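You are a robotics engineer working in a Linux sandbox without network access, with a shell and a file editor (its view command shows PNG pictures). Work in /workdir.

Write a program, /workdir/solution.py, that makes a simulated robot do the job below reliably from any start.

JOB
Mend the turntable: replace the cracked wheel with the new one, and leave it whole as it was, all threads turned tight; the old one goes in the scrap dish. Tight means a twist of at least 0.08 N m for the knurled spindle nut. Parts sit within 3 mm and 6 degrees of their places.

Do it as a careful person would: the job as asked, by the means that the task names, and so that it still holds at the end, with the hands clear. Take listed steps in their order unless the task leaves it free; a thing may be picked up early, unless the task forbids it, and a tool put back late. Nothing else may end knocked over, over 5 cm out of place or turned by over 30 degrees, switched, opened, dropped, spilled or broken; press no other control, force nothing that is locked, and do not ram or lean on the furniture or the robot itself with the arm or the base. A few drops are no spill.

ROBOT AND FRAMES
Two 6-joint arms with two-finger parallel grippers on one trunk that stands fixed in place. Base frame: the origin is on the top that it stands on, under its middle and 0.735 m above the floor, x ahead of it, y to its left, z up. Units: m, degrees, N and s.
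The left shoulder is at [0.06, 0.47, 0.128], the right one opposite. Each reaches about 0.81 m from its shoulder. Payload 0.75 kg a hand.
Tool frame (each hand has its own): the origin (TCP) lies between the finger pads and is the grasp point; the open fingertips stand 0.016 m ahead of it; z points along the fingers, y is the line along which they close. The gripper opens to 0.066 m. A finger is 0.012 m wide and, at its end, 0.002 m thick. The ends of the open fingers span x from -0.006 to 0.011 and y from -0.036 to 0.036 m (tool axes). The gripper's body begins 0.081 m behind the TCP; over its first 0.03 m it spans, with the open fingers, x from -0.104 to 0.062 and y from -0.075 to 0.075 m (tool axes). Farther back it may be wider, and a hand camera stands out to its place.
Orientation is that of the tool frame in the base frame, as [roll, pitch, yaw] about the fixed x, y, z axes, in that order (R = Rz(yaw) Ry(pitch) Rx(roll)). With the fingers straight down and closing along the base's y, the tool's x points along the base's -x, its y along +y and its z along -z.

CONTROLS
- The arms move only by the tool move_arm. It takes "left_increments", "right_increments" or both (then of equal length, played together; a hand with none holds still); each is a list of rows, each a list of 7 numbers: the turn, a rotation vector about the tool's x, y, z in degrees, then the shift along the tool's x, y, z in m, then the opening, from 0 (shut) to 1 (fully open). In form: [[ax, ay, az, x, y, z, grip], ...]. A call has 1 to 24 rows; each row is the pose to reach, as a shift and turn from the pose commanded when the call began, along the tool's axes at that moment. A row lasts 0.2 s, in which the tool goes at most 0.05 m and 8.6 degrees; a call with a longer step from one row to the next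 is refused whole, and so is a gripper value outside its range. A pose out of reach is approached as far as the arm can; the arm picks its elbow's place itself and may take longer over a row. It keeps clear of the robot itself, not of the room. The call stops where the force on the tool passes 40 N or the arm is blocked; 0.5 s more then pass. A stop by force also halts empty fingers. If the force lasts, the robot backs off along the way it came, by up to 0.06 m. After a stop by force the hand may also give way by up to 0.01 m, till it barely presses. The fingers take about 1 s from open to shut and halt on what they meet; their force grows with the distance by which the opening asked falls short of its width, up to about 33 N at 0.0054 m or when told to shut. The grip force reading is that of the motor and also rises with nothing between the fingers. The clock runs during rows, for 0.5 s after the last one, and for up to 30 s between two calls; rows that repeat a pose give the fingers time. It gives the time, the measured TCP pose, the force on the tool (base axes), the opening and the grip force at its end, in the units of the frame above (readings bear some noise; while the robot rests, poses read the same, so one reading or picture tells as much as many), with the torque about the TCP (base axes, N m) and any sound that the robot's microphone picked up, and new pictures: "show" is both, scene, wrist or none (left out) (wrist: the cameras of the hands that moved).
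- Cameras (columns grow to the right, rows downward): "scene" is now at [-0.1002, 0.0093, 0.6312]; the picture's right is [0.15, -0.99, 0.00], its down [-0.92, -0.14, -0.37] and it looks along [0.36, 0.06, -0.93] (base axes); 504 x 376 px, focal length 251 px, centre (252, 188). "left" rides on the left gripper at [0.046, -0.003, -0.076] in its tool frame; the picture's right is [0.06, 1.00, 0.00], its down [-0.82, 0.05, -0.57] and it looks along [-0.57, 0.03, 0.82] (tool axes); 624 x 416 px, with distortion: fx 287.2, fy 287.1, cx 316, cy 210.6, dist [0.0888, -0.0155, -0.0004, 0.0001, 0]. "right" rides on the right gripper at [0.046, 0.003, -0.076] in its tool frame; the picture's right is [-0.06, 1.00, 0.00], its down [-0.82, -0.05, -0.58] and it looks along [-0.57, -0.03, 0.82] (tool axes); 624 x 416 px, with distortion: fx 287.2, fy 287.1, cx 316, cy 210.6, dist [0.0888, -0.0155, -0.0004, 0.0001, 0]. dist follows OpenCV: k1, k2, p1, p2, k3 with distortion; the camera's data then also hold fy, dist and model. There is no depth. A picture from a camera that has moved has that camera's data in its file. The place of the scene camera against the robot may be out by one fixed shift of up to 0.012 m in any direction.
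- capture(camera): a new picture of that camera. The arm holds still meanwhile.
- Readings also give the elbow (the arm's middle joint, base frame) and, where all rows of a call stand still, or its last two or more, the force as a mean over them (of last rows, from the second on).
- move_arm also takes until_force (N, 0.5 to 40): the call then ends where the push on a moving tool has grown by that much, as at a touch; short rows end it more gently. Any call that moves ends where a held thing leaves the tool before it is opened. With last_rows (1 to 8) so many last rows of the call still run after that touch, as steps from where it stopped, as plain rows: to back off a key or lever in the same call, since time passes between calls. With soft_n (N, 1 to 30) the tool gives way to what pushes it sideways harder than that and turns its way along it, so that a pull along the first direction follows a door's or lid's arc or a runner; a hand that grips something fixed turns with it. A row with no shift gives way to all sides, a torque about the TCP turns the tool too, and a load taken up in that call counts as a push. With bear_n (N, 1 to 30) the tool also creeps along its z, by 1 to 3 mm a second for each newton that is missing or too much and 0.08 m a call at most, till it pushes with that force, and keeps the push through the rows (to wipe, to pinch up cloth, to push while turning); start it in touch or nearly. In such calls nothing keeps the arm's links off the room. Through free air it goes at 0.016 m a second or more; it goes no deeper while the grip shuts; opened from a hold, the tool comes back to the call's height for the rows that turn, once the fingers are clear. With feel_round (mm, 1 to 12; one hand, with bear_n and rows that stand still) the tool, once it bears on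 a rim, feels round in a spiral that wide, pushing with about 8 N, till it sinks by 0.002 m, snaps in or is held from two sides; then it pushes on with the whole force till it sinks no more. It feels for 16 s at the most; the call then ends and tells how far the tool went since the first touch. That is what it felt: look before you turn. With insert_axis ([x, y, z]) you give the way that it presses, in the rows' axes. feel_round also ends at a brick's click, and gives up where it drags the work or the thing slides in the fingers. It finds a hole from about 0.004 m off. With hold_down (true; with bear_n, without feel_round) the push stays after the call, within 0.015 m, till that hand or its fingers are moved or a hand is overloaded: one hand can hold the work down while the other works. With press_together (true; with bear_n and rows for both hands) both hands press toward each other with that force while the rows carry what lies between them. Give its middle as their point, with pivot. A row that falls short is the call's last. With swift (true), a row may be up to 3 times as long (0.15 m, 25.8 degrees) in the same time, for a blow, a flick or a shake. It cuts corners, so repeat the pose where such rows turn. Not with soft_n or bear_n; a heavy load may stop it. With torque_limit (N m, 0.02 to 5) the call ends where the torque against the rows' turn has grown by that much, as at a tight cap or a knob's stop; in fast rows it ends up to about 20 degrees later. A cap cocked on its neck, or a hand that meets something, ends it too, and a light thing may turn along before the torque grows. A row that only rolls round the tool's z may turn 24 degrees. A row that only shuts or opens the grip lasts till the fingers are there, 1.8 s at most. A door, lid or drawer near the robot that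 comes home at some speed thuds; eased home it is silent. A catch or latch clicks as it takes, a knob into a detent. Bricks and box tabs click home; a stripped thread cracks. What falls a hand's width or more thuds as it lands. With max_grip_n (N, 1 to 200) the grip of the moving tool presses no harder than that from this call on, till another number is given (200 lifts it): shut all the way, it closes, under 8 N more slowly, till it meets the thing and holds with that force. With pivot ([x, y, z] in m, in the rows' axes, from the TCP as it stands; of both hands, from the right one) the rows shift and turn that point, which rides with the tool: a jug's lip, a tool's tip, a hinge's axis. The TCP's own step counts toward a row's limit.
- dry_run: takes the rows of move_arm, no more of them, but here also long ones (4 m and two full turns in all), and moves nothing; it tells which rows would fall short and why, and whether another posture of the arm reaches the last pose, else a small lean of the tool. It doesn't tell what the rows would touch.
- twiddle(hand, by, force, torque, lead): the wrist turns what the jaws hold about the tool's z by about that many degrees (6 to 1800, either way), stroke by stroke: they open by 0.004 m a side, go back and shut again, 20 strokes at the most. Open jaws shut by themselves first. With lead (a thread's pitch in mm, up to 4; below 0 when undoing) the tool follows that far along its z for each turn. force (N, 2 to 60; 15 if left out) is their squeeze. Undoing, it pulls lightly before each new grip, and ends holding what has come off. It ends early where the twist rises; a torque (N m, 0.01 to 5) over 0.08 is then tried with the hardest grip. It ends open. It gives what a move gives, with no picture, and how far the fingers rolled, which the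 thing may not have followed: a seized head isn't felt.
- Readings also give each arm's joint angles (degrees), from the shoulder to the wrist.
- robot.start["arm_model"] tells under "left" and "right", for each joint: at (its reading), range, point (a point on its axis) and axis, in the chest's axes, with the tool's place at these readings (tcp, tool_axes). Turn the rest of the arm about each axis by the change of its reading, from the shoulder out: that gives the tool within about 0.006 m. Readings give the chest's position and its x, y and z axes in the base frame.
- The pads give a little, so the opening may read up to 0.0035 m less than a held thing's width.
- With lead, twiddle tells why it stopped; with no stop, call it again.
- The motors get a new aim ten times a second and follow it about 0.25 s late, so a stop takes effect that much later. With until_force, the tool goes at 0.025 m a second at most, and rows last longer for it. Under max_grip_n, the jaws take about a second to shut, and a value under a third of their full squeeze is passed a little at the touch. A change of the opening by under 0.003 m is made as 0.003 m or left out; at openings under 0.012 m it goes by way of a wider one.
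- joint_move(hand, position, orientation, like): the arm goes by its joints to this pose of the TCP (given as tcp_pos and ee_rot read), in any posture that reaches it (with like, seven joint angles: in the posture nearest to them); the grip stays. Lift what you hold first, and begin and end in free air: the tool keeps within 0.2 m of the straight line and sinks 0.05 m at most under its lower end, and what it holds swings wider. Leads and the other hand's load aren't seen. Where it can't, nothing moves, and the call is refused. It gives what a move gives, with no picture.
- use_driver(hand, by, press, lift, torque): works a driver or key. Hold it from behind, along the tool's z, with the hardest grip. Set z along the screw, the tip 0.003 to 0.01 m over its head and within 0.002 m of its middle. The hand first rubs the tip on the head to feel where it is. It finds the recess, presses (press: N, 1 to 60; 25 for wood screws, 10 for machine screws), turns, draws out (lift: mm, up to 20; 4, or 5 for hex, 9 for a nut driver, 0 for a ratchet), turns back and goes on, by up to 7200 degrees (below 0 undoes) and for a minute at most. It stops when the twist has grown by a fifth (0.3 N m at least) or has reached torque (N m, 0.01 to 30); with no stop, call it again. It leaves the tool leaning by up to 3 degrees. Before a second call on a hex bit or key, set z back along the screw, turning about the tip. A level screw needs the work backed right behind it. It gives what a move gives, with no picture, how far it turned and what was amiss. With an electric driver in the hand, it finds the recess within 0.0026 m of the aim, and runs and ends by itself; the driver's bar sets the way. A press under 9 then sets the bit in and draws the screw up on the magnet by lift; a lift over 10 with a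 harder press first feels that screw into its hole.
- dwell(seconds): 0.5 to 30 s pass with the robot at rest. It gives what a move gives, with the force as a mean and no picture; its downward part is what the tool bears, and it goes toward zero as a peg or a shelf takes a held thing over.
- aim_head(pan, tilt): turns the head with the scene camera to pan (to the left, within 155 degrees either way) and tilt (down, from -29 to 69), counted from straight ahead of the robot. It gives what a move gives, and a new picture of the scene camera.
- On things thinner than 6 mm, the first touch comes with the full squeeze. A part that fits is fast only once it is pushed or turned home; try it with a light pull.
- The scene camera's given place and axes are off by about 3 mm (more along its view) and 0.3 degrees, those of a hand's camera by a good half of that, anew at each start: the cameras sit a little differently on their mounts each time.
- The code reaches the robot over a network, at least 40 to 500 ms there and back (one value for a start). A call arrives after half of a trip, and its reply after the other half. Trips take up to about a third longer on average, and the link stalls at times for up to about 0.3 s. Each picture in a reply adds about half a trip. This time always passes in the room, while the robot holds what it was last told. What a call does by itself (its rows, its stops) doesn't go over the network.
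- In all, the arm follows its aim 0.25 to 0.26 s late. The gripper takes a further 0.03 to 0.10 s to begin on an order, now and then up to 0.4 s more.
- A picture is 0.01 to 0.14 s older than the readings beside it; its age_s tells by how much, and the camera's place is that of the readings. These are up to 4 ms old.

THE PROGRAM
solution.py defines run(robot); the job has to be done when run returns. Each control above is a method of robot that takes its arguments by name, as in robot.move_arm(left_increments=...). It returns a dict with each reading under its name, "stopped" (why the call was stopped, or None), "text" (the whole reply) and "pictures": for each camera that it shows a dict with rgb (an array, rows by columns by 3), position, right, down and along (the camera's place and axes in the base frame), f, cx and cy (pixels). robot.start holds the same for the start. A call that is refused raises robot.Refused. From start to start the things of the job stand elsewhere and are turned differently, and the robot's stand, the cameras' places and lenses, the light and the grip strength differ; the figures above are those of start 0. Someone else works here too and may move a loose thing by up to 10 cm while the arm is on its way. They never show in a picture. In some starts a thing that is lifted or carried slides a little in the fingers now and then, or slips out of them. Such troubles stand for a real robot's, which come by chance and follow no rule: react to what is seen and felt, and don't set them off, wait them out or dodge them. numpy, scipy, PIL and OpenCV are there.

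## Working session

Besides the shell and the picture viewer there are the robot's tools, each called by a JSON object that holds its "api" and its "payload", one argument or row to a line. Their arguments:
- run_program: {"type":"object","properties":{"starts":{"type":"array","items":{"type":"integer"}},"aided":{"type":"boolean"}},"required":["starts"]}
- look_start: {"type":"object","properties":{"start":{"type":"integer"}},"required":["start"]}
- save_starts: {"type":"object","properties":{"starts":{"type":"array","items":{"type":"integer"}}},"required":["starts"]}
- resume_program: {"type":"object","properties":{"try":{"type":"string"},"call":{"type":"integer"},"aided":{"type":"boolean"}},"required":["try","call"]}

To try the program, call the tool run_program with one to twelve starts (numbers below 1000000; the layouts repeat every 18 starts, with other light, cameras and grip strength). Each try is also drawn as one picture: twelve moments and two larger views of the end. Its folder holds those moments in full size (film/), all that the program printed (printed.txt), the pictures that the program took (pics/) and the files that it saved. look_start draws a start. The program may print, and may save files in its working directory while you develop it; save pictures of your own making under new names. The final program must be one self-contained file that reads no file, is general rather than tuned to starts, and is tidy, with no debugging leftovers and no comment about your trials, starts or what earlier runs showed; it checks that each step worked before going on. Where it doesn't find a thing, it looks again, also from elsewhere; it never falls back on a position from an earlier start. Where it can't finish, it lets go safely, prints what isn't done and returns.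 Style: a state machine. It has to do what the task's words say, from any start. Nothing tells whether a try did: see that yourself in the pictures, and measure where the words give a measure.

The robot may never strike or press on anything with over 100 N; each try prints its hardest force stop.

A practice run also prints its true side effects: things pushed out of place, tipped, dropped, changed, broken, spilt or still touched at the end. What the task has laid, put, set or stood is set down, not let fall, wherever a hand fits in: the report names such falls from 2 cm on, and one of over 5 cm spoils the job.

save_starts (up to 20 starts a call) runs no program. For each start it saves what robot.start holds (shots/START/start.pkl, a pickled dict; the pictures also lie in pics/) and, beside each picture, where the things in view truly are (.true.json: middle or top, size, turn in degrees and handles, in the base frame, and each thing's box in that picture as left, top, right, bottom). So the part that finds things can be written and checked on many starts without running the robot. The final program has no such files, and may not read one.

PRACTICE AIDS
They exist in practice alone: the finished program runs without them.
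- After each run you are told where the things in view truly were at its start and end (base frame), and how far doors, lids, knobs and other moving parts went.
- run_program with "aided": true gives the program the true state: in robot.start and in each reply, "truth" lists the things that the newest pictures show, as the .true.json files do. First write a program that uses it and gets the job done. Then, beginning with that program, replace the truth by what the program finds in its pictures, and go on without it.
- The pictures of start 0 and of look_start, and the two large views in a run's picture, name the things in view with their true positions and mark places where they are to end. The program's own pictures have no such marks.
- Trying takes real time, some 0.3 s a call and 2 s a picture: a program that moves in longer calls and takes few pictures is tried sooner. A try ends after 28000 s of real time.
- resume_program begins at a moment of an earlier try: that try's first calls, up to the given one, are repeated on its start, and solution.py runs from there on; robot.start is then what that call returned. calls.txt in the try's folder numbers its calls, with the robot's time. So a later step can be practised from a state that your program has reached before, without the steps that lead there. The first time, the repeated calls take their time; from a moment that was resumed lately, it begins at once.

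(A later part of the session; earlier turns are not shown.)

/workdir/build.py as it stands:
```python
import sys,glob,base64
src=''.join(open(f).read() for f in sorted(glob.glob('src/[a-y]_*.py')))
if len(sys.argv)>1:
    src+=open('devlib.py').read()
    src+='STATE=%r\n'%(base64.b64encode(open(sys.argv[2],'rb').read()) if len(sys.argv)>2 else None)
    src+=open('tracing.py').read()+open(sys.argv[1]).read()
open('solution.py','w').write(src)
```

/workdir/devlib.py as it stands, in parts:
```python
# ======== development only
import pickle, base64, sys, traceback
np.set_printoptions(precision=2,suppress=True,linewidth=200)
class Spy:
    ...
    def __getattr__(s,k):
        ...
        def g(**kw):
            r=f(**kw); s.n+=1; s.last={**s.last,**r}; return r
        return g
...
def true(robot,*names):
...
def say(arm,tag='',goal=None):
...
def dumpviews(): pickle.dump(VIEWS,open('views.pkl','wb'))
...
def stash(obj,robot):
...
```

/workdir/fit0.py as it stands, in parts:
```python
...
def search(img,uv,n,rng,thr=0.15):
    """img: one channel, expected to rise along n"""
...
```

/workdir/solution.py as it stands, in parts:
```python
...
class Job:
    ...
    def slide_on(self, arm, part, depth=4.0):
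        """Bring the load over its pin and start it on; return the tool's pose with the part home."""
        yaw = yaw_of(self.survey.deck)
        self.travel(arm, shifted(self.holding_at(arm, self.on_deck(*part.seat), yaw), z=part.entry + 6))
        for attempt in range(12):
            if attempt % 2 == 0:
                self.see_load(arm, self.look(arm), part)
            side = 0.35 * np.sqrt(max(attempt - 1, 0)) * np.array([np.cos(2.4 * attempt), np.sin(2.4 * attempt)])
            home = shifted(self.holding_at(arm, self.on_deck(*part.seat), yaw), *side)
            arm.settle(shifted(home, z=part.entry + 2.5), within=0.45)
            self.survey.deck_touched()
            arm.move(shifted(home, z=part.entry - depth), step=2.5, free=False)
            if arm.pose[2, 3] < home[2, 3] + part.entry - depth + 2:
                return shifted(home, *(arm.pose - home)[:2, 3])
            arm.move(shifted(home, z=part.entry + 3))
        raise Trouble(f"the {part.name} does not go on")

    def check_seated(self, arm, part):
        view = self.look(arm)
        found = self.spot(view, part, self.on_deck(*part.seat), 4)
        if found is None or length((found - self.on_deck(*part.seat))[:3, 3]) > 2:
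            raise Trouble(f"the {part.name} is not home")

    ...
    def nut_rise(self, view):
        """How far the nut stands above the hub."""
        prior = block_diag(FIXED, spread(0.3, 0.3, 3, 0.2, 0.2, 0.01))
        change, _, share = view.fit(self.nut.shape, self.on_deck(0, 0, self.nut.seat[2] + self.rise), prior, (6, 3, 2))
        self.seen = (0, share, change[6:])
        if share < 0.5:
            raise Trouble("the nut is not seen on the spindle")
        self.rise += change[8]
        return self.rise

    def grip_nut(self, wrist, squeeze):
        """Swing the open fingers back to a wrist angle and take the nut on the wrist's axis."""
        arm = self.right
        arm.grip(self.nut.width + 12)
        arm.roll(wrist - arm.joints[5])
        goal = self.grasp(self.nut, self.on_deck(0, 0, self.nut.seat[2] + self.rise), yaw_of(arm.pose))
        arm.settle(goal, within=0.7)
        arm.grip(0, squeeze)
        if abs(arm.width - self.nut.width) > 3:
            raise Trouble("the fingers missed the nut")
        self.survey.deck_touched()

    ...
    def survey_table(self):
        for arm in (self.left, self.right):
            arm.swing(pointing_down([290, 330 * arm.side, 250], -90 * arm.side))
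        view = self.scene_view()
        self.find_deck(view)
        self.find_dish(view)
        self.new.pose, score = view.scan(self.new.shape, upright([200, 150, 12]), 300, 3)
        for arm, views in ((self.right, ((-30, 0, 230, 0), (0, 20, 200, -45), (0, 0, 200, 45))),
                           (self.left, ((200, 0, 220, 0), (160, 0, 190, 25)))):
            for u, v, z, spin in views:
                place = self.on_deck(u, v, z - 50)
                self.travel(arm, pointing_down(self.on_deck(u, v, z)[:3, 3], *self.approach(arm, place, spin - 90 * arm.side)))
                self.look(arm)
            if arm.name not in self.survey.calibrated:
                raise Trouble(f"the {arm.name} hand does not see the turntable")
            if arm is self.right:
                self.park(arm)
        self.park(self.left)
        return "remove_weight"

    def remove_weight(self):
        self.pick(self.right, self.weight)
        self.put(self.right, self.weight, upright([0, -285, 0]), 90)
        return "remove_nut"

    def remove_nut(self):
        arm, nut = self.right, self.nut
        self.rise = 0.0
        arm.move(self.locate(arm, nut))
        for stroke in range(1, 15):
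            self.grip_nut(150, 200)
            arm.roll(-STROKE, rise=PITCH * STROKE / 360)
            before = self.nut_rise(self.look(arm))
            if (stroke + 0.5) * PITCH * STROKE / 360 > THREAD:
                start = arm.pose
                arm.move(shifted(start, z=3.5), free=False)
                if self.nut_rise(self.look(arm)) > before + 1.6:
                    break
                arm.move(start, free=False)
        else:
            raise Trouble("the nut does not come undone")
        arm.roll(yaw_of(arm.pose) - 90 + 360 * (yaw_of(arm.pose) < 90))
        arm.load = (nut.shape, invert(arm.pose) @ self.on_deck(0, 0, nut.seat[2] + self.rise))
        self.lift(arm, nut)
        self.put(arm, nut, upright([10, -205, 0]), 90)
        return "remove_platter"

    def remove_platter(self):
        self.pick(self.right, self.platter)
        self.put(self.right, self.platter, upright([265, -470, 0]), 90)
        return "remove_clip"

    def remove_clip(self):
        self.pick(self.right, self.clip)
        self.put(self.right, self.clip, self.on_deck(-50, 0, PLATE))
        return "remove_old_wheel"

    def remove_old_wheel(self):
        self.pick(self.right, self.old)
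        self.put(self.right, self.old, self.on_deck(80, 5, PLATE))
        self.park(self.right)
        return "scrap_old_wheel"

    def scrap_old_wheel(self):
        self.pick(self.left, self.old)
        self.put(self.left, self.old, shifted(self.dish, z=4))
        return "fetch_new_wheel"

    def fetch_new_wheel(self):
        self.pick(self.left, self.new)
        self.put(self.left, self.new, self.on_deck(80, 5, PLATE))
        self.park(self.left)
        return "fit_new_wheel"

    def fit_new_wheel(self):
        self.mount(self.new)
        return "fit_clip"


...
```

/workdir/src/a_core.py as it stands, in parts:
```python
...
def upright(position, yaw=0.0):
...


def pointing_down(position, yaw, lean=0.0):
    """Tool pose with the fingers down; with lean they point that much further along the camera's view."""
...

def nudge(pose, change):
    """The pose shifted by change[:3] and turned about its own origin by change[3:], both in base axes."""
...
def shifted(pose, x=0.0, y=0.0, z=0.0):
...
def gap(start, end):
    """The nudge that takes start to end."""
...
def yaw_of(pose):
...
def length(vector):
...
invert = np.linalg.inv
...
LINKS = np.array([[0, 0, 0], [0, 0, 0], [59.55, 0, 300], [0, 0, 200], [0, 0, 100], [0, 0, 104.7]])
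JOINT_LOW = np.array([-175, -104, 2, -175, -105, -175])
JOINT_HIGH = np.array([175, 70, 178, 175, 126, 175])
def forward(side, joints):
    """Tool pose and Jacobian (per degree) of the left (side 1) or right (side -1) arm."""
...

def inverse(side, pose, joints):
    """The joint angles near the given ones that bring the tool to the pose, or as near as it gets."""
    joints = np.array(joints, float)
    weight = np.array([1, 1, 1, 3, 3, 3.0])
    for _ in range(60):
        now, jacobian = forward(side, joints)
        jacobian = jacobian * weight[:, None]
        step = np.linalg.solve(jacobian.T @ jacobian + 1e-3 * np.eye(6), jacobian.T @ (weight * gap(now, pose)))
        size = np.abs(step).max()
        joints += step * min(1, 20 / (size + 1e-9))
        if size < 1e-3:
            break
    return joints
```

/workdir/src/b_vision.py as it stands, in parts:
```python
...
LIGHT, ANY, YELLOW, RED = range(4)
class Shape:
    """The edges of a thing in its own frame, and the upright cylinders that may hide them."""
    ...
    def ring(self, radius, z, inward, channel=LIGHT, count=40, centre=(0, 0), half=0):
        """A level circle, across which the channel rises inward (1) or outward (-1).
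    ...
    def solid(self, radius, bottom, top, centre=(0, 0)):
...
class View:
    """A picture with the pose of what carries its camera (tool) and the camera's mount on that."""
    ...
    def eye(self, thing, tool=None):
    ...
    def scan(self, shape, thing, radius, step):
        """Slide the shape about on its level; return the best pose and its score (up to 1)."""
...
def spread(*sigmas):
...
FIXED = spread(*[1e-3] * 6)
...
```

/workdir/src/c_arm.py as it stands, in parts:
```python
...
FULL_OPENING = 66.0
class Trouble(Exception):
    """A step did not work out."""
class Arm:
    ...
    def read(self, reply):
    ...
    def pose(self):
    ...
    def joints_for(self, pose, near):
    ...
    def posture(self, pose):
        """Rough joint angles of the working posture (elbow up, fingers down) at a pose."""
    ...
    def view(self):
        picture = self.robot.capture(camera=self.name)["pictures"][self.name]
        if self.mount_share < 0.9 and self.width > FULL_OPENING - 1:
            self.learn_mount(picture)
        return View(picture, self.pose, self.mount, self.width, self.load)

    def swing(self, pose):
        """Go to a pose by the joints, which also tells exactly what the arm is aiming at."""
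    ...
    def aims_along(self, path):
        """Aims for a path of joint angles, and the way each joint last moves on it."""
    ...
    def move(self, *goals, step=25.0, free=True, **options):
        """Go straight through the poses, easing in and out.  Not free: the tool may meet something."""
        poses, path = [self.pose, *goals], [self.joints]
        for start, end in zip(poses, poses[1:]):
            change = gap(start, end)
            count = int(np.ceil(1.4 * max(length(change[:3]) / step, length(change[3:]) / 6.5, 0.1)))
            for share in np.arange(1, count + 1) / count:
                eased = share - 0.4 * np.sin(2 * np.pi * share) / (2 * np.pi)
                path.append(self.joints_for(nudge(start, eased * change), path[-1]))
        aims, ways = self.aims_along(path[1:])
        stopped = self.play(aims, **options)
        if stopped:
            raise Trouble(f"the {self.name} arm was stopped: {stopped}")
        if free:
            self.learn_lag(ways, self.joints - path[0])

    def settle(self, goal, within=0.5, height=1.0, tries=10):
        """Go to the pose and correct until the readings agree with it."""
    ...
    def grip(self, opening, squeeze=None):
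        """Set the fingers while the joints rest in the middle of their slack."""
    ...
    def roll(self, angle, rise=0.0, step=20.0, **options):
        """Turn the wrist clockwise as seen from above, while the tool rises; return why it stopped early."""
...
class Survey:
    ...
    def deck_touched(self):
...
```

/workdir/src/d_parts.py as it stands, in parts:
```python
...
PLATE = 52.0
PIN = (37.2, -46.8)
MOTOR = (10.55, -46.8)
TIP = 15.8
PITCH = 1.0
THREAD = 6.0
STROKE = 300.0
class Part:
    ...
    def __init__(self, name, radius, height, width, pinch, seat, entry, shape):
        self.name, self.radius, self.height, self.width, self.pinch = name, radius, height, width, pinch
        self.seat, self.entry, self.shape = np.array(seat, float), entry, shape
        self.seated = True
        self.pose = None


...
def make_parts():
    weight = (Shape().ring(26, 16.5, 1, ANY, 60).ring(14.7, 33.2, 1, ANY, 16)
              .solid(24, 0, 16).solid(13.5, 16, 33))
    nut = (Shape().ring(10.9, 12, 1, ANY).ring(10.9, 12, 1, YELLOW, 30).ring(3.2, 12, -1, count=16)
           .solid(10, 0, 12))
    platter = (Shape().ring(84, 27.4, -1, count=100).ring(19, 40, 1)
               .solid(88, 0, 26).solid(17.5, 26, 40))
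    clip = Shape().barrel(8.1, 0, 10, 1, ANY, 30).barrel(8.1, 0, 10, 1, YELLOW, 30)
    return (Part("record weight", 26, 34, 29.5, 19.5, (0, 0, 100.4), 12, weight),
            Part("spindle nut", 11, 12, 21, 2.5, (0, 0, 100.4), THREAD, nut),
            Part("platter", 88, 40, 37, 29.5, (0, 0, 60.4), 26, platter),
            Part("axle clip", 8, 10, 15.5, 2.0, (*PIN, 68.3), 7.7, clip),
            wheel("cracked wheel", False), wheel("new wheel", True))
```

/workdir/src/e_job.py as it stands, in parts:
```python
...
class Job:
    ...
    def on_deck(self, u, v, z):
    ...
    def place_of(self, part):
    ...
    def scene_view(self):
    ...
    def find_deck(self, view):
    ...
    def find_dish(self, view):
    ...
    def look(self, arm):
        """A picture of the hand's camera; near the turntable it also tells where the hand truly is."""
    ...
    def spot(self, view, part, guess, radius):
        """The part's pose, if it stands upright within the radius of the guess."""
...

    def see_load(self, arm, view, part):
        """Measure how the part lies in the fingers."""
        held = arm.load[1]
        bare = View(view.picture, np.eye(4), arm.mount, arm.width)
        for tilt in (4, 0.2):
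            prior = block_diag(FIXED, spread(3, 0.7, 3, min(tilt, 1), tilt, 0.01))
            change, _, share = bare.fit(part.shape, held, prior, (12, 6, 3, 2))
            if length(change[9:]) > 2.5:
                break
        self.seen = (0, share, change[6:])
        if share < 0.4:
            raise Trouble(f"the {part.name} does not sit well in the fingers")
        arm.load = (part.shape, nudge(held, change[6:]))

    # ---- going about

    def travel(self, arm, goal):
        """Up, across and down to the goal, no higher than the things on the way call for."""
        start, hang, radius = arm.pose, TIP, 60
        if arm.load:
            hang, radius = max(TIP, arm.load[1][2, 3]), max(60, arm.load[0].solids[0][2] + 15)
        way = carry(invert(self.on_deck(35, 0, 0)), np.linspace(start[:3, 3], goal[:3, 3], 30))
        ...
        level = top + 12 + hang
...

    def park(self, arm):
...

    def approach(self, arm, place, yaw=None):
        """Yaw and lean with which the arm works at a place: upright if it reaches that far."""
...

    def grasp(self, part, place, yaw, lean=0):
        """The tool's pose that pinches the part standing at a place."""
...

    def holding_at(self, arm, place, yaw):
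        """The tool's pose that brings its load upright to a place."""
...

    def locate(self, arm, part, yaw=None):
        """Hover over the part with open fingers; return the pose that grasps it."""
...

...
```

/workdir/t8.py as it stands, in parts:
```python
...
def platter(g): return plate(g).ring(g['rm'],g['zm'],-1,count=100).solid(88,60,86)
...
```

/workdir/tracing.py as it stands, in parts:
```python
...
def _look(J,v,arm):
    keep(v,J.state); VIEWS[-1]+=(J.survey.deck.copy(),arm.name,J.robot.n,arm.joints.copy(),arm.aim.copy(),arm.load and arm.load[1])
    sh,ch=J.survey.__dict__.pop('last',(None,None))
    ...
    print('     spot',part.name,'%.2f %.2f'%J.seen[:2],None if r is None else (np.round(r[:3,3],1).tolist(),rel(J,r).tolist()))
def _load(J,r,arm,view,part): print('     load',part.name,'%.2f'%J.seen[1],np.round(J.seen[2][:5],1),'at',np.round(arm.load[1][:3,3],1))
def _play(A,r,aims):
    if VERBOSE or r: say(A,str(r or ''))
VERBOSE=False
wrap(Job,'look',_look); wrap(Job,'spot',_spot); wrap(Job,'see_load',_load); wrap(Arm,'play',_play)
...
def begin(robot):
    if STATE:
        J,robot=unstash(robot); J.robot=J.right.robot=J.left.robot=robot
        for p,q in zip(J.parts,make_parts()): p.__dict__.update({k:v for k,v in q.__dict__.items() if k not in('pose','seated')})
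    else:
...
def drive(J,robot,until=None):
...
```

View /workdir/v/a.png

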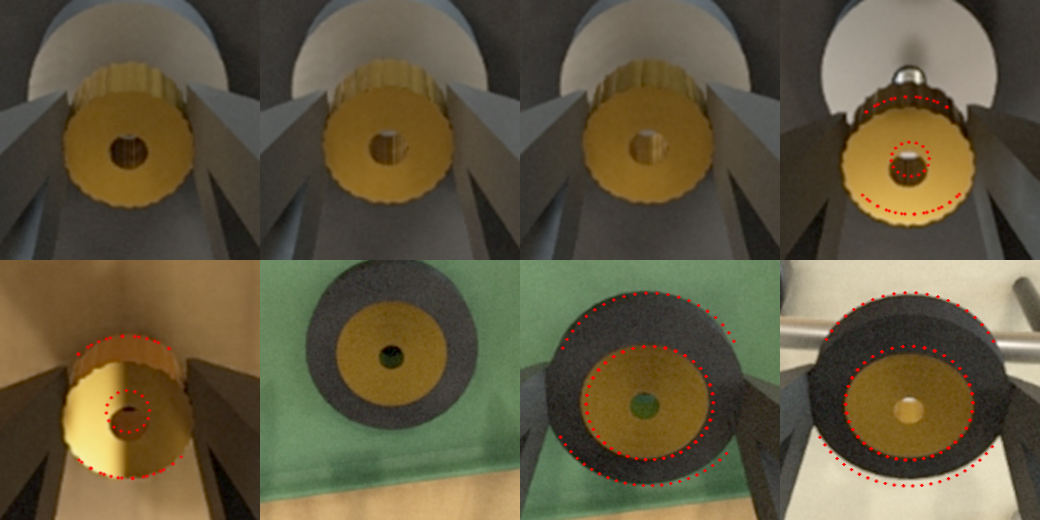

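```bash
cd /workdir && python3 - <<'E'
p='src/c_arm.py'; s=open(p).read()
s=s.replace("""        return View(picture, self.pose, self.mount, self.width, self.load)""",
"""        return View(picture, self.pose, self.mount, self.width, self.load and (self.load.shape, self.load.held))""")
s=s.replace("""        aims, ways = self.aims_along(path[1:])
""","""        if not all(within_range(joints) for joints in path[1:]):
            raise Trouble(f"the way is out of the {self.name} arm's reach")
        aims, ways = self.aims_along(path[1:])
""")
open(p,'w').write(s)
p='src/a_core.py'; s=open(p).read()
s=s.replace("JOINT_LOW = np.array([-175, -104, 2, -175, -105, -175])","JOINT_LOW = np.array([-175, -104, 24, -175, -105, -175])")
s=s.replace("def inverse(side","""def within_range(joints):
    return bool(((joints > JOINT_LOW) & (joints < JOINT_HIGH)).all())


def inverse(side""")
open(p,'w').write(s)
p='src/d_parts.py'; s=open(p).read()
s=s.replace("        self.pose = None\n","        self.pose = self.held = None\n")
s=s.replace("""    nut = (Shape().ring(10.9, 12, 1, ANY).ring(10.9, 12, 1, YELLOW, 30).ring(3.2, 12, -1, count=16)
           .solid(10, 0, 12))""","""    nut = (Shape().ring(10.9, 12, 1, ANY).ring(10.9, 0, 1, ANY, 30, half=1).ring(10.9, 12, 1, YELLOW, 30)
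           .ring(3.2, 12, -1, count=20).solid(9.4, 0, 12))""")
open(p,'w').write(s)

p='src/e_job.py'; s=open(p).read()
old=s[s.index("    def see_load"):s.index("    # ---- going about")]
new='''    def see_load(self, arm, view):
        """Measure how the load lies in the fingers, where it may have slid or turned."""
        part = arm.load
        bare = View(view.picture, np.eye(4), arm.mount, arm.width)

        def fit(tilt, x, z):
            prior = block_diag(FIXED, spread(3, 0.7, 3, min(tilt, 1), tilt, 0.01))
            change, _, share = bare.fit(part.shape, part.held, prior, (5, 3, 2), [0] * 6 + [x, 0, z, 0, 0, 0])
            return share - 0.01 * length(change[6:]), change[6:]

        share, change = max((fit(4, x, z) for x in (0, -2, 2) for z in (0, 4, 8)), key=lambda found: found[0])
        if length(change[3:]) < 2.5:
            share, change = fit(0.2, change[0], change[2])
        self.seen = (0, share, change)
        if share < 0.4:
            raise Trouble(f"the {part.name} does not sit well in the fingers")
        part.held = nudge(part.held, change)

'''
s=s.replace(old,new)
s=s.replace("hang, radius = max(TIP, arm.load[1][2, 3]), max(60, arm.load[0].solids[0][2] + 15)","hang, radius = max(TIP, arm.load.held[2, 3]), max(60, arm.load.radius + 15)")
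s=s.replace("held = arm.load[1]\n        spin","held = arm.load.held\n        spin")
old=s[s.index("    def locate"):]
new='''    def locate(self, arm, part, lean=0):
        """Hover over the part with open fingers; return the pose that grasps it."""
        place = self.place_of(part)
        for _ in range(5):
            way = self.approach(arm, place, lean)
            self.travel(arm, shifted(self.grasp(part, place, *way), z=part.height - part.pinch + 14))
            view = self.look(arm)
            guess = self.place_of(part) if part.seated else place
            found = self.spot(view, part, guess, 6 if part.seated else 30)
            if found is None:
                raise Trouble(f"the {part.name} is not where it was")
            part.pose = found
            if length((found - place)[:2, 3]) < 8:
                return self.grasp(part, found, *way)
            place = found
        raise Trouble(f"the {part.name} does not stay in view")

    def close_on(self, arm, part, place):
        arm.grip(0, 200)
        if abs(arm.width - part.width) > 3:
            raise Trouble(f"the fingers closed to {arm.width:.0f} mm on the {part.name}")
        arm.load, part.held = part, invert(arm.pose) @ place

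    def pick(self, arm, part, lean=0):
        goal = self.locate(arm, part, lean)
        arm.move(goal)
        arm.settle(goal, within=0.8)
        self.close_on(arm, part, part.pose)
        self.lift(arm, part)

    def lift(self, arm, part):
        """Draw the gripped part straight up, off its pin if it is on one."""
        start = arm.pose
        if part.seated:
            self.survey.deck_touched()
        for pull in np.arange(4, 17, 1.5):
            arm.move(shifted(start, z=pull), free=False)
            if arm.pose[2, 3] > start[2, 3] + max(1.5, pull - 3.5):
                break
        else:
            raise Trouble(f"the {part.name} does not come off")
        arm.move(shifted(start, z=(part.entry if part.seated else 4) + 8), step=8)
        part.seated = False
        self.see_load(arm, self.look(arm))

    def lower(self, arm, goal, below=8.0):
        """Lower the tool in small steps until its load rests on something; return how far above the goal."""
        free = arm.force[2]
        for depth in np.arange(0, below, 1.5):
            arm.move(shifted(goal, z=-depth), free=False)
            if arm.pose[2, 3] > goal[2, 3] - depth + 1.3 or arm.force[2] > free + 12:
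                break
        return arm.pose[2, 3] - goal[2, 3]

    def let_go(self, arm):
        part, arm.load = arm.load, None
        part.pose = upright((arm.pose @ part.held)[:3, 3])
        arm.grip(min(part.width + 12, FULL_OPENING))
        arm.trim[:] = 0
        arm.move(shifted(arm.pose, z=part.height - part.pinch + 14))
        arm.grip(FULL_OPENING)

    def put(self, arm, place):
        """Set the load down on a level surface and see that it stands there."""
        part = arm.load
        yaw, _ = self.approach(arm, place)
        self.travel(arm, shifted(self.holding_at(arm, place, yaw), z=12))
        self.see_load(arm, self.look(arm))
        goal = self.holding_at(arm, place, yaw)
        arm.move(shifted(goal, z=3))
        self.lower(arm, goal)
        self.let_go(arm)
        found = self.spot(self.look(arm), part, place, 15)
        if found is None:
            raise Trouble(f"the {part.name} is not where it was set down")
        part.pose = found
'''
s=s.replace(old,new)
old=s[s.index("    def approach"):s.index("    def grasp")]
new='''    def approach(self, arm, place, least=0, spin=0):
        """Yaw and lean with which the arm works at a place: upright if it reaches that far."""
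        yaw = spin + (yaw_of(self.survey.deck) if arm is self.right else -90)
        for lean in range(least, 45, 5):
            above = pointing_down([*place[:2, 3], max(place[2, 3] + 50, 145)], yaw, lean)
            joints = arm.joints_for(above, arm.posture(above))
            if joints[2] > 36 and length(gap(forward(arm.side, joints + arm.offsets)[0], above)) < 5:
                return yaw, lean
        raise Trouble(f"the {arm.name} arm does not reach that far")

'''
s=s.replace(old,new)
open(p,'w').write(s)
E
cat > src/f_states.py <<'E'

    def slide_on(self, arm, depth):
        """Bring the load over its pin and start it on by that depth; return the tool's pose with the part home."""
        part, yaw = arm.load, yaw_of(self.survey.deck)
        self.travel(arm, shifted(self.holding_at(arm, self.on_deck(*part.seat), yaw), z=part.entry + 6))
        for attempt in range(12):
            if attempt % 2 == 0:
                self.see_load(arm, self.look(arm))
            side = 0.35 * np.sqrt(max(attempt - 1, 0)) * np.array([np.cos(2.4 * attempt), np.sin(2.4 * attempt)])
            home = shifted(self.holding_at(arm, self.on_deck(*part.seat), yaw), *side)
            arm.settle(shifted(home, z=part.entry + 2.5), within=0.45)
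            self.survey.deck_touched()
            arm.move(shifted(home, z=part.entry - depth), step=2.5, free=False)
            self.tried = gap(home, arm.pose)[:3]
            if arm.pose[2, 3] < home[2, 3] + part.entry - depth + 2:
                return shifted(home, *(arm.pose - home)[:2, 3])
            arm.move(shifted(home, z=part.entry + 3))
        raise Trouble(f"the {part.name} does not go on")

    def check_seated(self, arm, part):
        view = self.look(arm)
        found = self.spot(view, part, self.on_deck(*part.seat), 4)
        if found is None or length((found - self.on_deck(*part.seat))[:3, 3]) > 2:
            raise Trouble(f"the {part.name} is not home")

    def mount(self, part):
        arm = self.right
        self.pick(arm, part)
        home = self.slide_on(arm, 4.5)
        arm.move(shifted(home, z=2), step=4, free=False)
        self.lower(arm, home)
        self.let_go(arm)
        part.seated = True
        self.check_seated(arm, part)

    def nut_rise(self, view):
        """How far the nut stands above the hub."""
        prior = block_diag(FIXED, spread(0.3, 0.3, 3, 0.2, 0.2, 0.01))
        change, _, share = view.fit(self.nut.shape, self.on_deck(0, 0, self.nut.seat[2] + self.rise), prior, (6, 3, 2))
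        self.seen = (0, share, change[6:])
        if share < 0.5:
            raise Trouble("the nut is not seen on the spindle")
        self.rise += change[8]
        return self.rise

    def grip_nut(self, wrist, squeeze):
        """Swing the open fingers back to a wrist angle and take the nut on the wrist's axis."""
        arm = self.right
        arm.grip(self.nut.width + 12)
        arm.roll(wrist - arm.joints[5])
        goal = self.grasp(self.nut, self.on_deck(0, 0, self.nut.seat[2] + self.rise), yaw_of(arm.pose))
        arm.settle(goal, within=0.7)
        arm.grip(0, squeeze)
        if abs(arm.width - self.nut.width) > 3:
            raise Trouble("the fingers missed the nut")
        self.survey.deck_touched()

    # ---- the states; each returns the next

    def survey_table(self):
        for arm in (self.left, self.right):
            arm.swing(pointing_down([290, 330 * arm.side, 250], -90 * arm.side))
        view = self.scene_view()
        self.find_deck(view)
        self.find_dish(view)
        self.new.pose, score = view.scan(self.new.shape, upright([200, 150, 12]), 300, 3)
        for arm, views in ((self.right, ((-30, 0, 230, 0), (0, 20, 200, -45), (0, 0, 200, 45))),
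                           (self.left, ((200, 0, 220, 0), (160, 0, 190, 25)))):
            for u, v, z, spin in views:
                way = self.approach(arm, self.on_deck(u, v, z - 50), spin=spin)
                self.travel(arm, pointing_down(self.on_deck(u, v, z)[:3, 3], *way))
                self.look(arm)
            if arm.name not in self.survey.calibrated:
                raise Trouble(f"the {arm.name} hand does not see the turntable")
            if arm is self.right:
                self.park(arm)
        self.park(self.left)
        return "remove_weight"

    def remove_weight(self):
        self.pick(self.right, self.weight)
        self.put(self.right, upright([0, -285, 0]))
        return "remove_nut"

    def remove_nut(self):
        arm, nut = self.right, self.nut
        self.rise = 0.0
        arm.move(self.locate(arm, nut))
        for stroke in range(1, 15):
            self.grip_nut(150, 200)
            arm.roll(-STROKE, rise=PITCH * STROKE / 360)
            before = self.nut_rise(self.look(arm))
            if (stroke + 0.5) * PITCH * STROKE / 360 > THREAD:
                start = arm.pose
                arm.load, nut.held = nut, invert(start) @ self.on_deck(0, 0, nut.seat[2] + before)
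                arm.move(shifted(start, z=3.5), free=False)
                if self.nut_rise(self.look(arm)) > before + 1.6:
                    break
                arm.load = None
                arm.move(start, free=False)
        else:
            raise Trouble("the nut does not come undone")
        arm.move(shifted(arm.pose, z=8))
        nut.seated = False
        arm.roll(yaw_of(arm.pose) - 90 + 360 * (yaw_of(arm.pose) < 90))
        self.see_load(arm, self.look(arm))
        self.put(arm, upright([10, -205, 0]))
        return "remove_platter"

    def remove_platter(self):
        self.pick(self.right, self.platter)
        self.put(self.right, upright([265, -470, 0]))
        return "remove_clip"

    def remove_clip(self):
        self.pick(self.right, self.clip)
        self.put(self.right, self.on_deck(-50, 0, PLATE))
        return "remove_old_wheel"

    def remove_old_wheel(self):
        self.pick(self.right, self.old)
        self.put(self.right, self.on_deck(*RELAY))
        self.park(self.right)
        return "scrap_old_wheel"

    def scrap_old_wheel(self):
        self.pick(self.left, self.old)
        self.put(self.left, shifted(self.dish, z=4))
        return "fetch_new_wheel"

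    def fetch_new_wheel(self):
        self.pick(self.left, self.new, self.approach(self.left, self.on_deck(*RELAY))[1])
        self.put(self.left, self.on_deck(*RELAY))
        self.park(self.left)
        return "fit_new_wheel"

    def fit_new_wheel(self):
        self.mount(self.new)
        return "fit_clip"
E
sed -i 's/^MOTOR = (10.55, -46.8)/MOTOR = (10.55, -46.8)\nRELAY = (80, 5, PLATE)/' src/d_parts.py
python3 - <<'E'
p='/workdir/tracing.py'; s=open(p).read()
s=s.replace("arm.load and arm.load[1])","arm.load and arm.load.held)")
s=s.replace("def _load(J,r,arm,view,part): print('     load',part.name,'%.2f'%J.seen[1],np.round(J.seen[2][:5],1),'at',np.round(arm.load[1][:3,3],1))",
"def _load(J,r,arm,view): print('     load',arm.load.name,'%.2f'%J.seen[1],np.round(J.seen[2][:5],1),'at',np.round(arm.load.held[:3,3],1))")
s=s.replace("    if VERBOSE or r: say(A,str(r or ''))","    if VERBOSE or r: say(A,str(r or ''))\n    if A.robot.sound: print('     SOUND #%d'%A.robot.n,A.robot.sound)")
s=s.replace("not in('pose','seated')","not in('pose','seated','held')")
open(p,'w').write(s)
p='/workdir/devlib.py'; s=open(p).read()
s=s.replace("s.last={**s.last,**r}; return r","s.last={**s.last,**r}; s.sound=[l for l in r.get('text','').split('\\n') if re.search('sound|click|thud|crack|heard',l)]; return r").replace("import pickle,","import re, pickle,")
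open(p,'w').write(s)
E
cat > t11.py <<'E'
from dv import *
raw=pickle.load(open('runs/022_start6/views.pkl','rb'))
vs=views('022_start6'); P=make_parts()
class A: pass
import time
for k,part in ((11,1),(12,1),(15,2),(19,3),(20,3),(23,4),(27,4),(32,5),(33,5)):
    a=A(); a.load=P[part]; a.load.held=raw[k if k!=12 else 11][10]; a.mount=vs[k].mount; a.width=vs[k].opening
    J=A(); t=time.time(); Job.see_load(J,a,vs[k]); print(k,a.load.name,J.seen[1:],a.load.held[:3,3],time.time()-t)
E
python3 t11.py
```

```text
11 spindle nut (np.float64(0.8825842183558088), array([-1.43, -0.41, -1.24, -0.01, -0.03,  0.  ])) [ 0.22 -0.02 19.67] 0.09456491470336914
12 spindle nut (np.float64(0.9012700309387075), array([-1.19, -0.36, -1.61,  0.01, -0.02,  0.  ])) [ 0.47  0.03 19.3 ] 0.09145474433898926
15 platter (np.float64(0.9790626170904876), array([ 0.17, -0.37,  0.25,  0.04,  0.04, -0.  ])) [ 4.06 -0.02 45.99] 0.09051060676574707
19 axle clip (np.float64(0.6133660592086183), array([-0.2 ,  0.07,  1.14,  0.  , -0.  ,  0.  ])) [ 2.12 -0.13 18.06] 0.06331038475036621
20 axle clip (np.float64(0.6196896869693418), array([-0.26,  0.01,  0.46,  0.  , -0.  ,  0.  ])) [ 1.86 -0.12 18.52] 0.06296133995056152
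23 cracked wheel (np.float64(0.7875414515643372), array([-0.63, -0.51,  0.6 ,  0.01,  0.  , -0.  ])) [ 2.73 -0.1  19.16] 0.09205055236816406
27 cracked wheel (np.float64(0.8817885554245177), array([-0.56, -0.7 , -1.17,  0.04,  0.06, -0.  ])) [ 6.19  0.06 20.04] 0.08968043327331543
32 new wheel (np.float64(0.9759276304118789), array([ 0.28, -1.15,  0.04,  0.06,  0.03, -0.  ])) [ 1.61  0.06 17.9 ] 0.09009885787963867
33 new wheel (np.float64(0.9104053281708074), array([ 1.07, -0.02, -0.85,  0.21,  8.85, -0.  ])) [ 2.68  0.03 17.06] 0.08167314529418945
```

```bash
cd /workdir && cat > e8.py <<'E'
def run(robot):
    global VERBOSE
    J,robot=begin(robot); drive(J,robot,until='fit_new_wheel'); VERBOSE=True; drive(J,robot)
    print(robot.last.keys()); print(robot.last['text'][:1500])
E
python3 build.py e8.py runs/022_start6/state199.pkl
```

```text
(no output)
```

{"api": "resume_program", "payload": {
  "try": "022_start6",
  "call": 199
}}

```text
start 6: the program ran to its end; ended at 375 s after 50 calls; force stops 1, the hardest at 50 N; side effects: none; picture: runs/023_start6/film.png
truly, at the start (base frame, m): turntable middle [0.175, -0.192, 0.054], turned 91.0 degrees; new wheel middle [0.251, 0.159, 0.017], turned 103.0 degrees; platter middle [0.176, -0.227, 0.08], turned 91.0 degrees; record weight middle [0.176, -0.227, 0.117], turned 91.0 degrees; turntable scrap top [0.002, 0.167, 0.004], turned 104.0 degrees; spares tray middle [0.209, 0.185, 0.006], turned 103.0 degrees
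truly, at the end (base frame, m): turntable middle [0.174, -0.194, 0.054], turned 90.0 degrees; new wheel middle [0.221, -0.192, 0.064], turned 104.0 degrees; platter middle [0.269, -0.466, 0.02], turned 90.0 degrees; record weight middle [0.007, -0.289, 0.017], turned 87.0 degrees; knurled spindle nut middle [0.018, -0.207, 0.006], turned -165.0 degrees; cracked wheel middle [0.004, 0.157, 0.009], turned 96.0 degrees; turntable scrap top [0.001, 0.164, 0.004], turned 104.0 degrees; spares tray middle [0.209, 0.185, 0.006], turned 103.0 degrees; scrap dish middle [0.001, 0.164, 0.011], turned 104.0 degrees; turntable leaflet middle [-0.196, -0.086, 0.133], turned 94.0 degrees
 [ 160.76 -145.95   67.76] yaw 90.4 z [-0.26 -0.06] w 41.6 F [-0.5 -0.2  0.1] Tz 0.03
     width 41.6
#233 356s  r p [ 161.31 -144.42   72.94] yaw 90.4 z [-0.15  0.04] w 41.6 F [ 0.2  1.1 -9.3] Tz 0.01
#234 357s  r p [ 161.09 -144.48   80.31] yaw 90.4 z [-0.13  0.14] w 41.6 F [ 0.2  0.8 -8.4] Tz 0.03
  #235 v6 r 0.03 [ 0.   0.  -0.3 -0.   0.   0. ] deck [ 168.4 -227.4]
     load new wheel 0.98 [-0.3  1.9 -0.1 -0.1  0.1] at [ 1.7 -0.2 16.7]
#236 362s  r p [ 214.61 -190.05   97.44] yaw 90.3 z [-0.6  -0.13] w 41.6 F [0.  0.7 6.2] Tz -0.04
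  #237 v7 r 0.89 [ 0.3  0.   0.4  0.2 -0.   0. ] deck [ 168.4 -226.9]
     load new wheel 0.96 [-0.   0.   0.  -0.   0.1] at [ 1.7 -0.1 16.7]
#238 364s  r p [ 213.87 -189.23   92.91] yaw 90.4 z [-0.14  0.11] w 41.6 F [-0.4 -2.   2.4] Tz 0.02
#239 365s  r p [ 215.09 -187.02   95.1 ] yaw 90.3 z [-0.13  0.11] w 41.6 F [-5.5 -7.8 -3. ] Tz 0.03
#240 366s  r p [ 214.78 -187.52   95.4 ] yaw 90.3 z [-0.24  0.1 ] w 41.6 F [ 7.  13.5  0.1] Tz 0.01
#241 367s  r p [ 215.01 -186.94   89.21] yaw 90.3 z [-0.35  0.  ] w 41.6 F [ 1.3 -0.3  9. ] Tz -0.03
#242 369s  r p [ 215.09 -186.97   77.73] yaw 90.3 z [-0.26  0.02] w 41.6 F [1.7 0.  6.8] Tz 0.0
#243 369s  r p [ 215.18 -186.98   75.74] yaw 90.3 z [-0.26 -0.08] w 41.6 F [-0.7  0.3  6.6] Tz -0.02
#244 370s  r p [ 214.76 -187.38   74.82] yaw 90.3 z [-0.17  0.13] w 41.6 F [ 5.8  9.9 -2.8] Tz 0.07
#245 371s  r p [ 214.74 -187.37   74.61] yaw 90.4 z [-0.19  0.23] w 41.6 F [ 1.8  2.  17.2] Tz -0.16
     lowered -1.2 [ 1.8  2.  17.2]
#246 372s  r p [ 214.64 -187.58   73.54] yaw 90.4 z [-0.28  0.02] w 55.6 F [-0.4 -1.6 -3.6] Tz 0.01
#247 373s  r p [ 212.54 -187.22   98.08] yaw 90.2 z [-0.48  0.99] w 55.6 F [ 0.5  1.4 -8.8] Tz 0.04
#248 375s  r p [ 211.1  -186.12   98.34] yaw 90.1 z [-0.89  1.28] w 65.6 F [3.9 6.7 2.2] Tz 0.04
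  #249 v8 r 0.89 [-0.1 -0.1  0.4 -0.   0.  -0. ] deck [ 168.6 -227. ]
     spot new wheel 0.97 0.94 ([215.1, -189.1, 58.3], [37.5, -46.8, 58.3])
stash 249
dict_keys(['stopped', 'text', 'time_s', 'left_tcp_pos', 'left_ee_rot', 'left_ft_force', 'left_torque', 'left_grip_width', 'left_grasp_force', 'left_joint angles', 'left_elbow', 'right_tcp_pos', 'right_ee_rot', 'right_ft_force', 'right_torque', 'right_grip_width', 'right_grasp_force', 'right_joint angles', 'right_elbow', 'chest position', 'chest axes', 'head pan, tilt', 'stops so far', 'taken', 'pictures', 'arm_model', "left joints allow a turn about the tool's z of", "right joints allow a turn about the tool's z of"])
taken
```

```bash
cd /workdir && cat > e9.py <<'E'
def run(robot):
    global VERBOSE
    J,robot=begin(robot); arm=J.right; clip=J.clip
    try:
        J.pick(arm,clip)
        VERBOSE=True
        home=J.slide_on(arm,2.5)
        print('home',home[:3,3])
        for d in np.arange(2,-14,-1.5):
            try: arm.move(shifted(home,z=d),free=False)
            except Trouble as e: print(e); break
            print('   d',d,'z',gap(home,arm.pose)[:3], robot.last['text'][:100].replace('\n',' ') if 'taken' not in robot.last['text'] else '')
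            if arm.force[2]>33: break
        J.see_load(arm,J.look(arm))
        J.let_go(arm); clip.seated=True
        J.check_seated(arm,clip)
        true(robot,'clip','wheel')
        stash(J,robot)
        VERBOSE=False
        J.pick(arm,J.platter)
        stash(J,robot)
        VERBOSE=True
        home=J.slide_on(arm,6)
        arm.move(shifted(home,z=2),step=4,free=False)
        J.lower(arm,home); J.let_go(arm); J.platter.seated=True
        J.check_seated(arm,J.platter)
        true(robot,'platter')
        stash(J,robot)
    finally: dumpviews()
E
python3 build.py e9.py runs/023_start6/state249.pkl
```

```text
(no output)
```

{"api": "resume_program", "payload": {
  "try": "023_start6",
  "call": 249,
  "aided": true
}}

```text
start 6: the program ran to its end; ended at 449 s after 62 calls; force stops 0; side effects: none; picture: runs/024_start6/film.png
truly, at the start (base frame, m): turntable middle [0.175, -0.192, 0.054], turned 91.0 degrees; new wheel middle [0.251, 0.159, 0.017], turned 103.0 degrees; platter middle [0.176, -0.227, 0.08], turned 91.0 degrees; record weight middle [0.176, -0.227, 0.117], turned 91.0 degrees; turntable scrap top [0.002, 0.167, 0.004], turned 104.0 degrees; spares tray middle [0.209, 0.185, 0.006], turned 103.0 degrees
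truly, at the end (base frame, m): turntable middle [0.174, -0.194, 0.054], turned 90.0 degrees; platter middle [0.174, -0.228, 0.08], turned 89.0 degrees; record weight middle [0.007, -0.289, 0.017], turned 87.0 degrees; knurled spindle nut middle [0.018, -0.207, 0.006], turned -165.0 degrees; cracked wheel middle [0.004, 0.157, 0.009], turned 96.0 degrees; turntable scrap top [0.001, 0.164, 0.004], turned 104.0 degrees; spares tray middle [0.209, 0.185, 0.006], turned 103.0 degrees; scrap dish middle [0.001, 0.164, 0.011], turned 104.0 degrees; turntable leaflet middle [-0.196, -0.086, 0.133], turned 94.0 degrees

#281 409s  r p [ 216.81 -185.43  109.29] yaw 90.0 z [0.5  2.08] w 27.8 F [ 0.8  0.9 -9. ] Tz -0.01
#282 410s  r p [ 216.81 -185.02  110.28] yaw 90.0 z [0.5  2.18] w 66.0 F [4.1 8.2 1.9] Tz 0.02
  #283 v4 r 0.90 [-0.2  0.1 -0.6  0.   0.1 -0. ] deck [ 168.  -227.2]
     spot axle clip 0.76 0.87 ([214.6, -189.7, 68.0], [37.2, -46.8, 68.0])
   TRUE new wheel [0.22, -0.191, 0.064] [0.044, 0.044, 0.009] yaw 104.0 tilt 0 [0.059, 0.068]
   TRUE axle clip [0.221, -0.192, 0.074] [0.016, 0.016, 0.01] yaw 73.0 tilt 0 [0.068, 0.079]
   TRUE cracked wheel [0.004, 0.157, 0.009] [0.044, 0.044, 0.009] yaw 96.0 tilt 0 [0.004, 0.013]
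stash 283
  #285 v5 r
     spot platter 0.90 1.00 ([268.8, -495.9, 0.3], [-269.3, -99.3, 0.3])
  #287 v6 r
     spot platter 0.98 1.00 ([268.5, -495.4, -0.3], [-268.8, -99.0, -0.3])
     width 37.6
  #296 v7 r
     load platter 0.98 [ 0.2 -0.3 -0.3  0.  -0. ] at [ 3.6  0.2 44.8]
stash 296
#298 435s  r p [ 166.59 -221.77  141.84] yaw 89.7 z [0.69 0.98] w 37.6 F [ 1.2 -0.1  3.5] Tz 0.03
  #299 v8 r 0.44 [-0.  -0.1 -0.1 -0.   0.  -0. ] deck [ 168.  -227.2]
     load platter 0.98 [ 0. -0.  0.  0. -0.] at [ 3.6  0.2 44.8]
#300 437s  r p [ 167.51 -222.81  135.59] yaw 90.2 z [0.46 0.58] w 37.6 F [-1.1  0.6  3.9] Tz -0.03
#301 438s  r p [ 167.32 -223.72  134.82] yaw 90.7 z [0.44 0.38] w 37.6 F [-0.9  1.1  0. ] Tz -0.03
#302 439s  r p [ 168.11 -223.51  135.62] yaw 90.3 z [0.46 0.38] w 37.6 F [-3.7 -9.3 -5. ] Tz 0.05
#303 440s  r p [ 167.5  -223.83  133.63] yaw 90.3 z [0.46 0.38] w 37.6 F [0.2 1.4 3.5] Tz 0.01
#304 442s  r p [ 167.62 -223.26  126.02] yaw 90.4 z [0.44 0.48] w 37.6 F [ 0.5 -0.1  4. ] Tz 0.01
#305 444s  r p [ 167.76 -222.93  107.87] yaw 90.4 z [0.51 0.4 ] w 37.6 F [ 1.4 -1.1  4.7] Tz 0.06
#306 444s  r p [ 167.64 -223.14  105.77] yaw 90.4 z [0.51 0.41] w 37.6 F [ 0.8 -1.4  3.9] Tz 0.04
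#307 445s  r p [ 167.63 -223.14  105.37] yaw 90.5 z [0.51 0.41] w 37.6 F [ 1.7 -1.5 13.7] Tz -0.01
     lowered 0.1 [ 1.7 -1.5 13.7]
#308 446s  r p [ 167.52 -222.24  105.44] yaw 90.5 z [0.5  0.61] w 48.6 F [-1.3 -2.1 -6.8] Tz -0.05
#309 447s  r p [ 166.14 -220.43  132.68] yaw 90.2 z [0.21 1.37] w 48.6 F [-0.8  2.8 -8.4] Tz 0.01
#310 448s  r p [ 165.39 -220.14  132.84] yaw 90.3 z [-0.21  1.55] w 65.6 F [-0.2  1.4 -2.4] Tz 0.03
  #311 v9 r 0.92 [-0.1 -0.3 -0.1 -0.  -0.1 -0. ] deck [ 168.  -226.7]
     spot platter 0.99 1.00 ([168.0, -226.7, 60.4], [0.0, -0.0, 60.4])
   TRUE platter [0.174, -0.228, 0.08] [0.176, 0.176, 0.04] yaw 89.0 tilt 0 [0.06, 0.1]
stash 311
```

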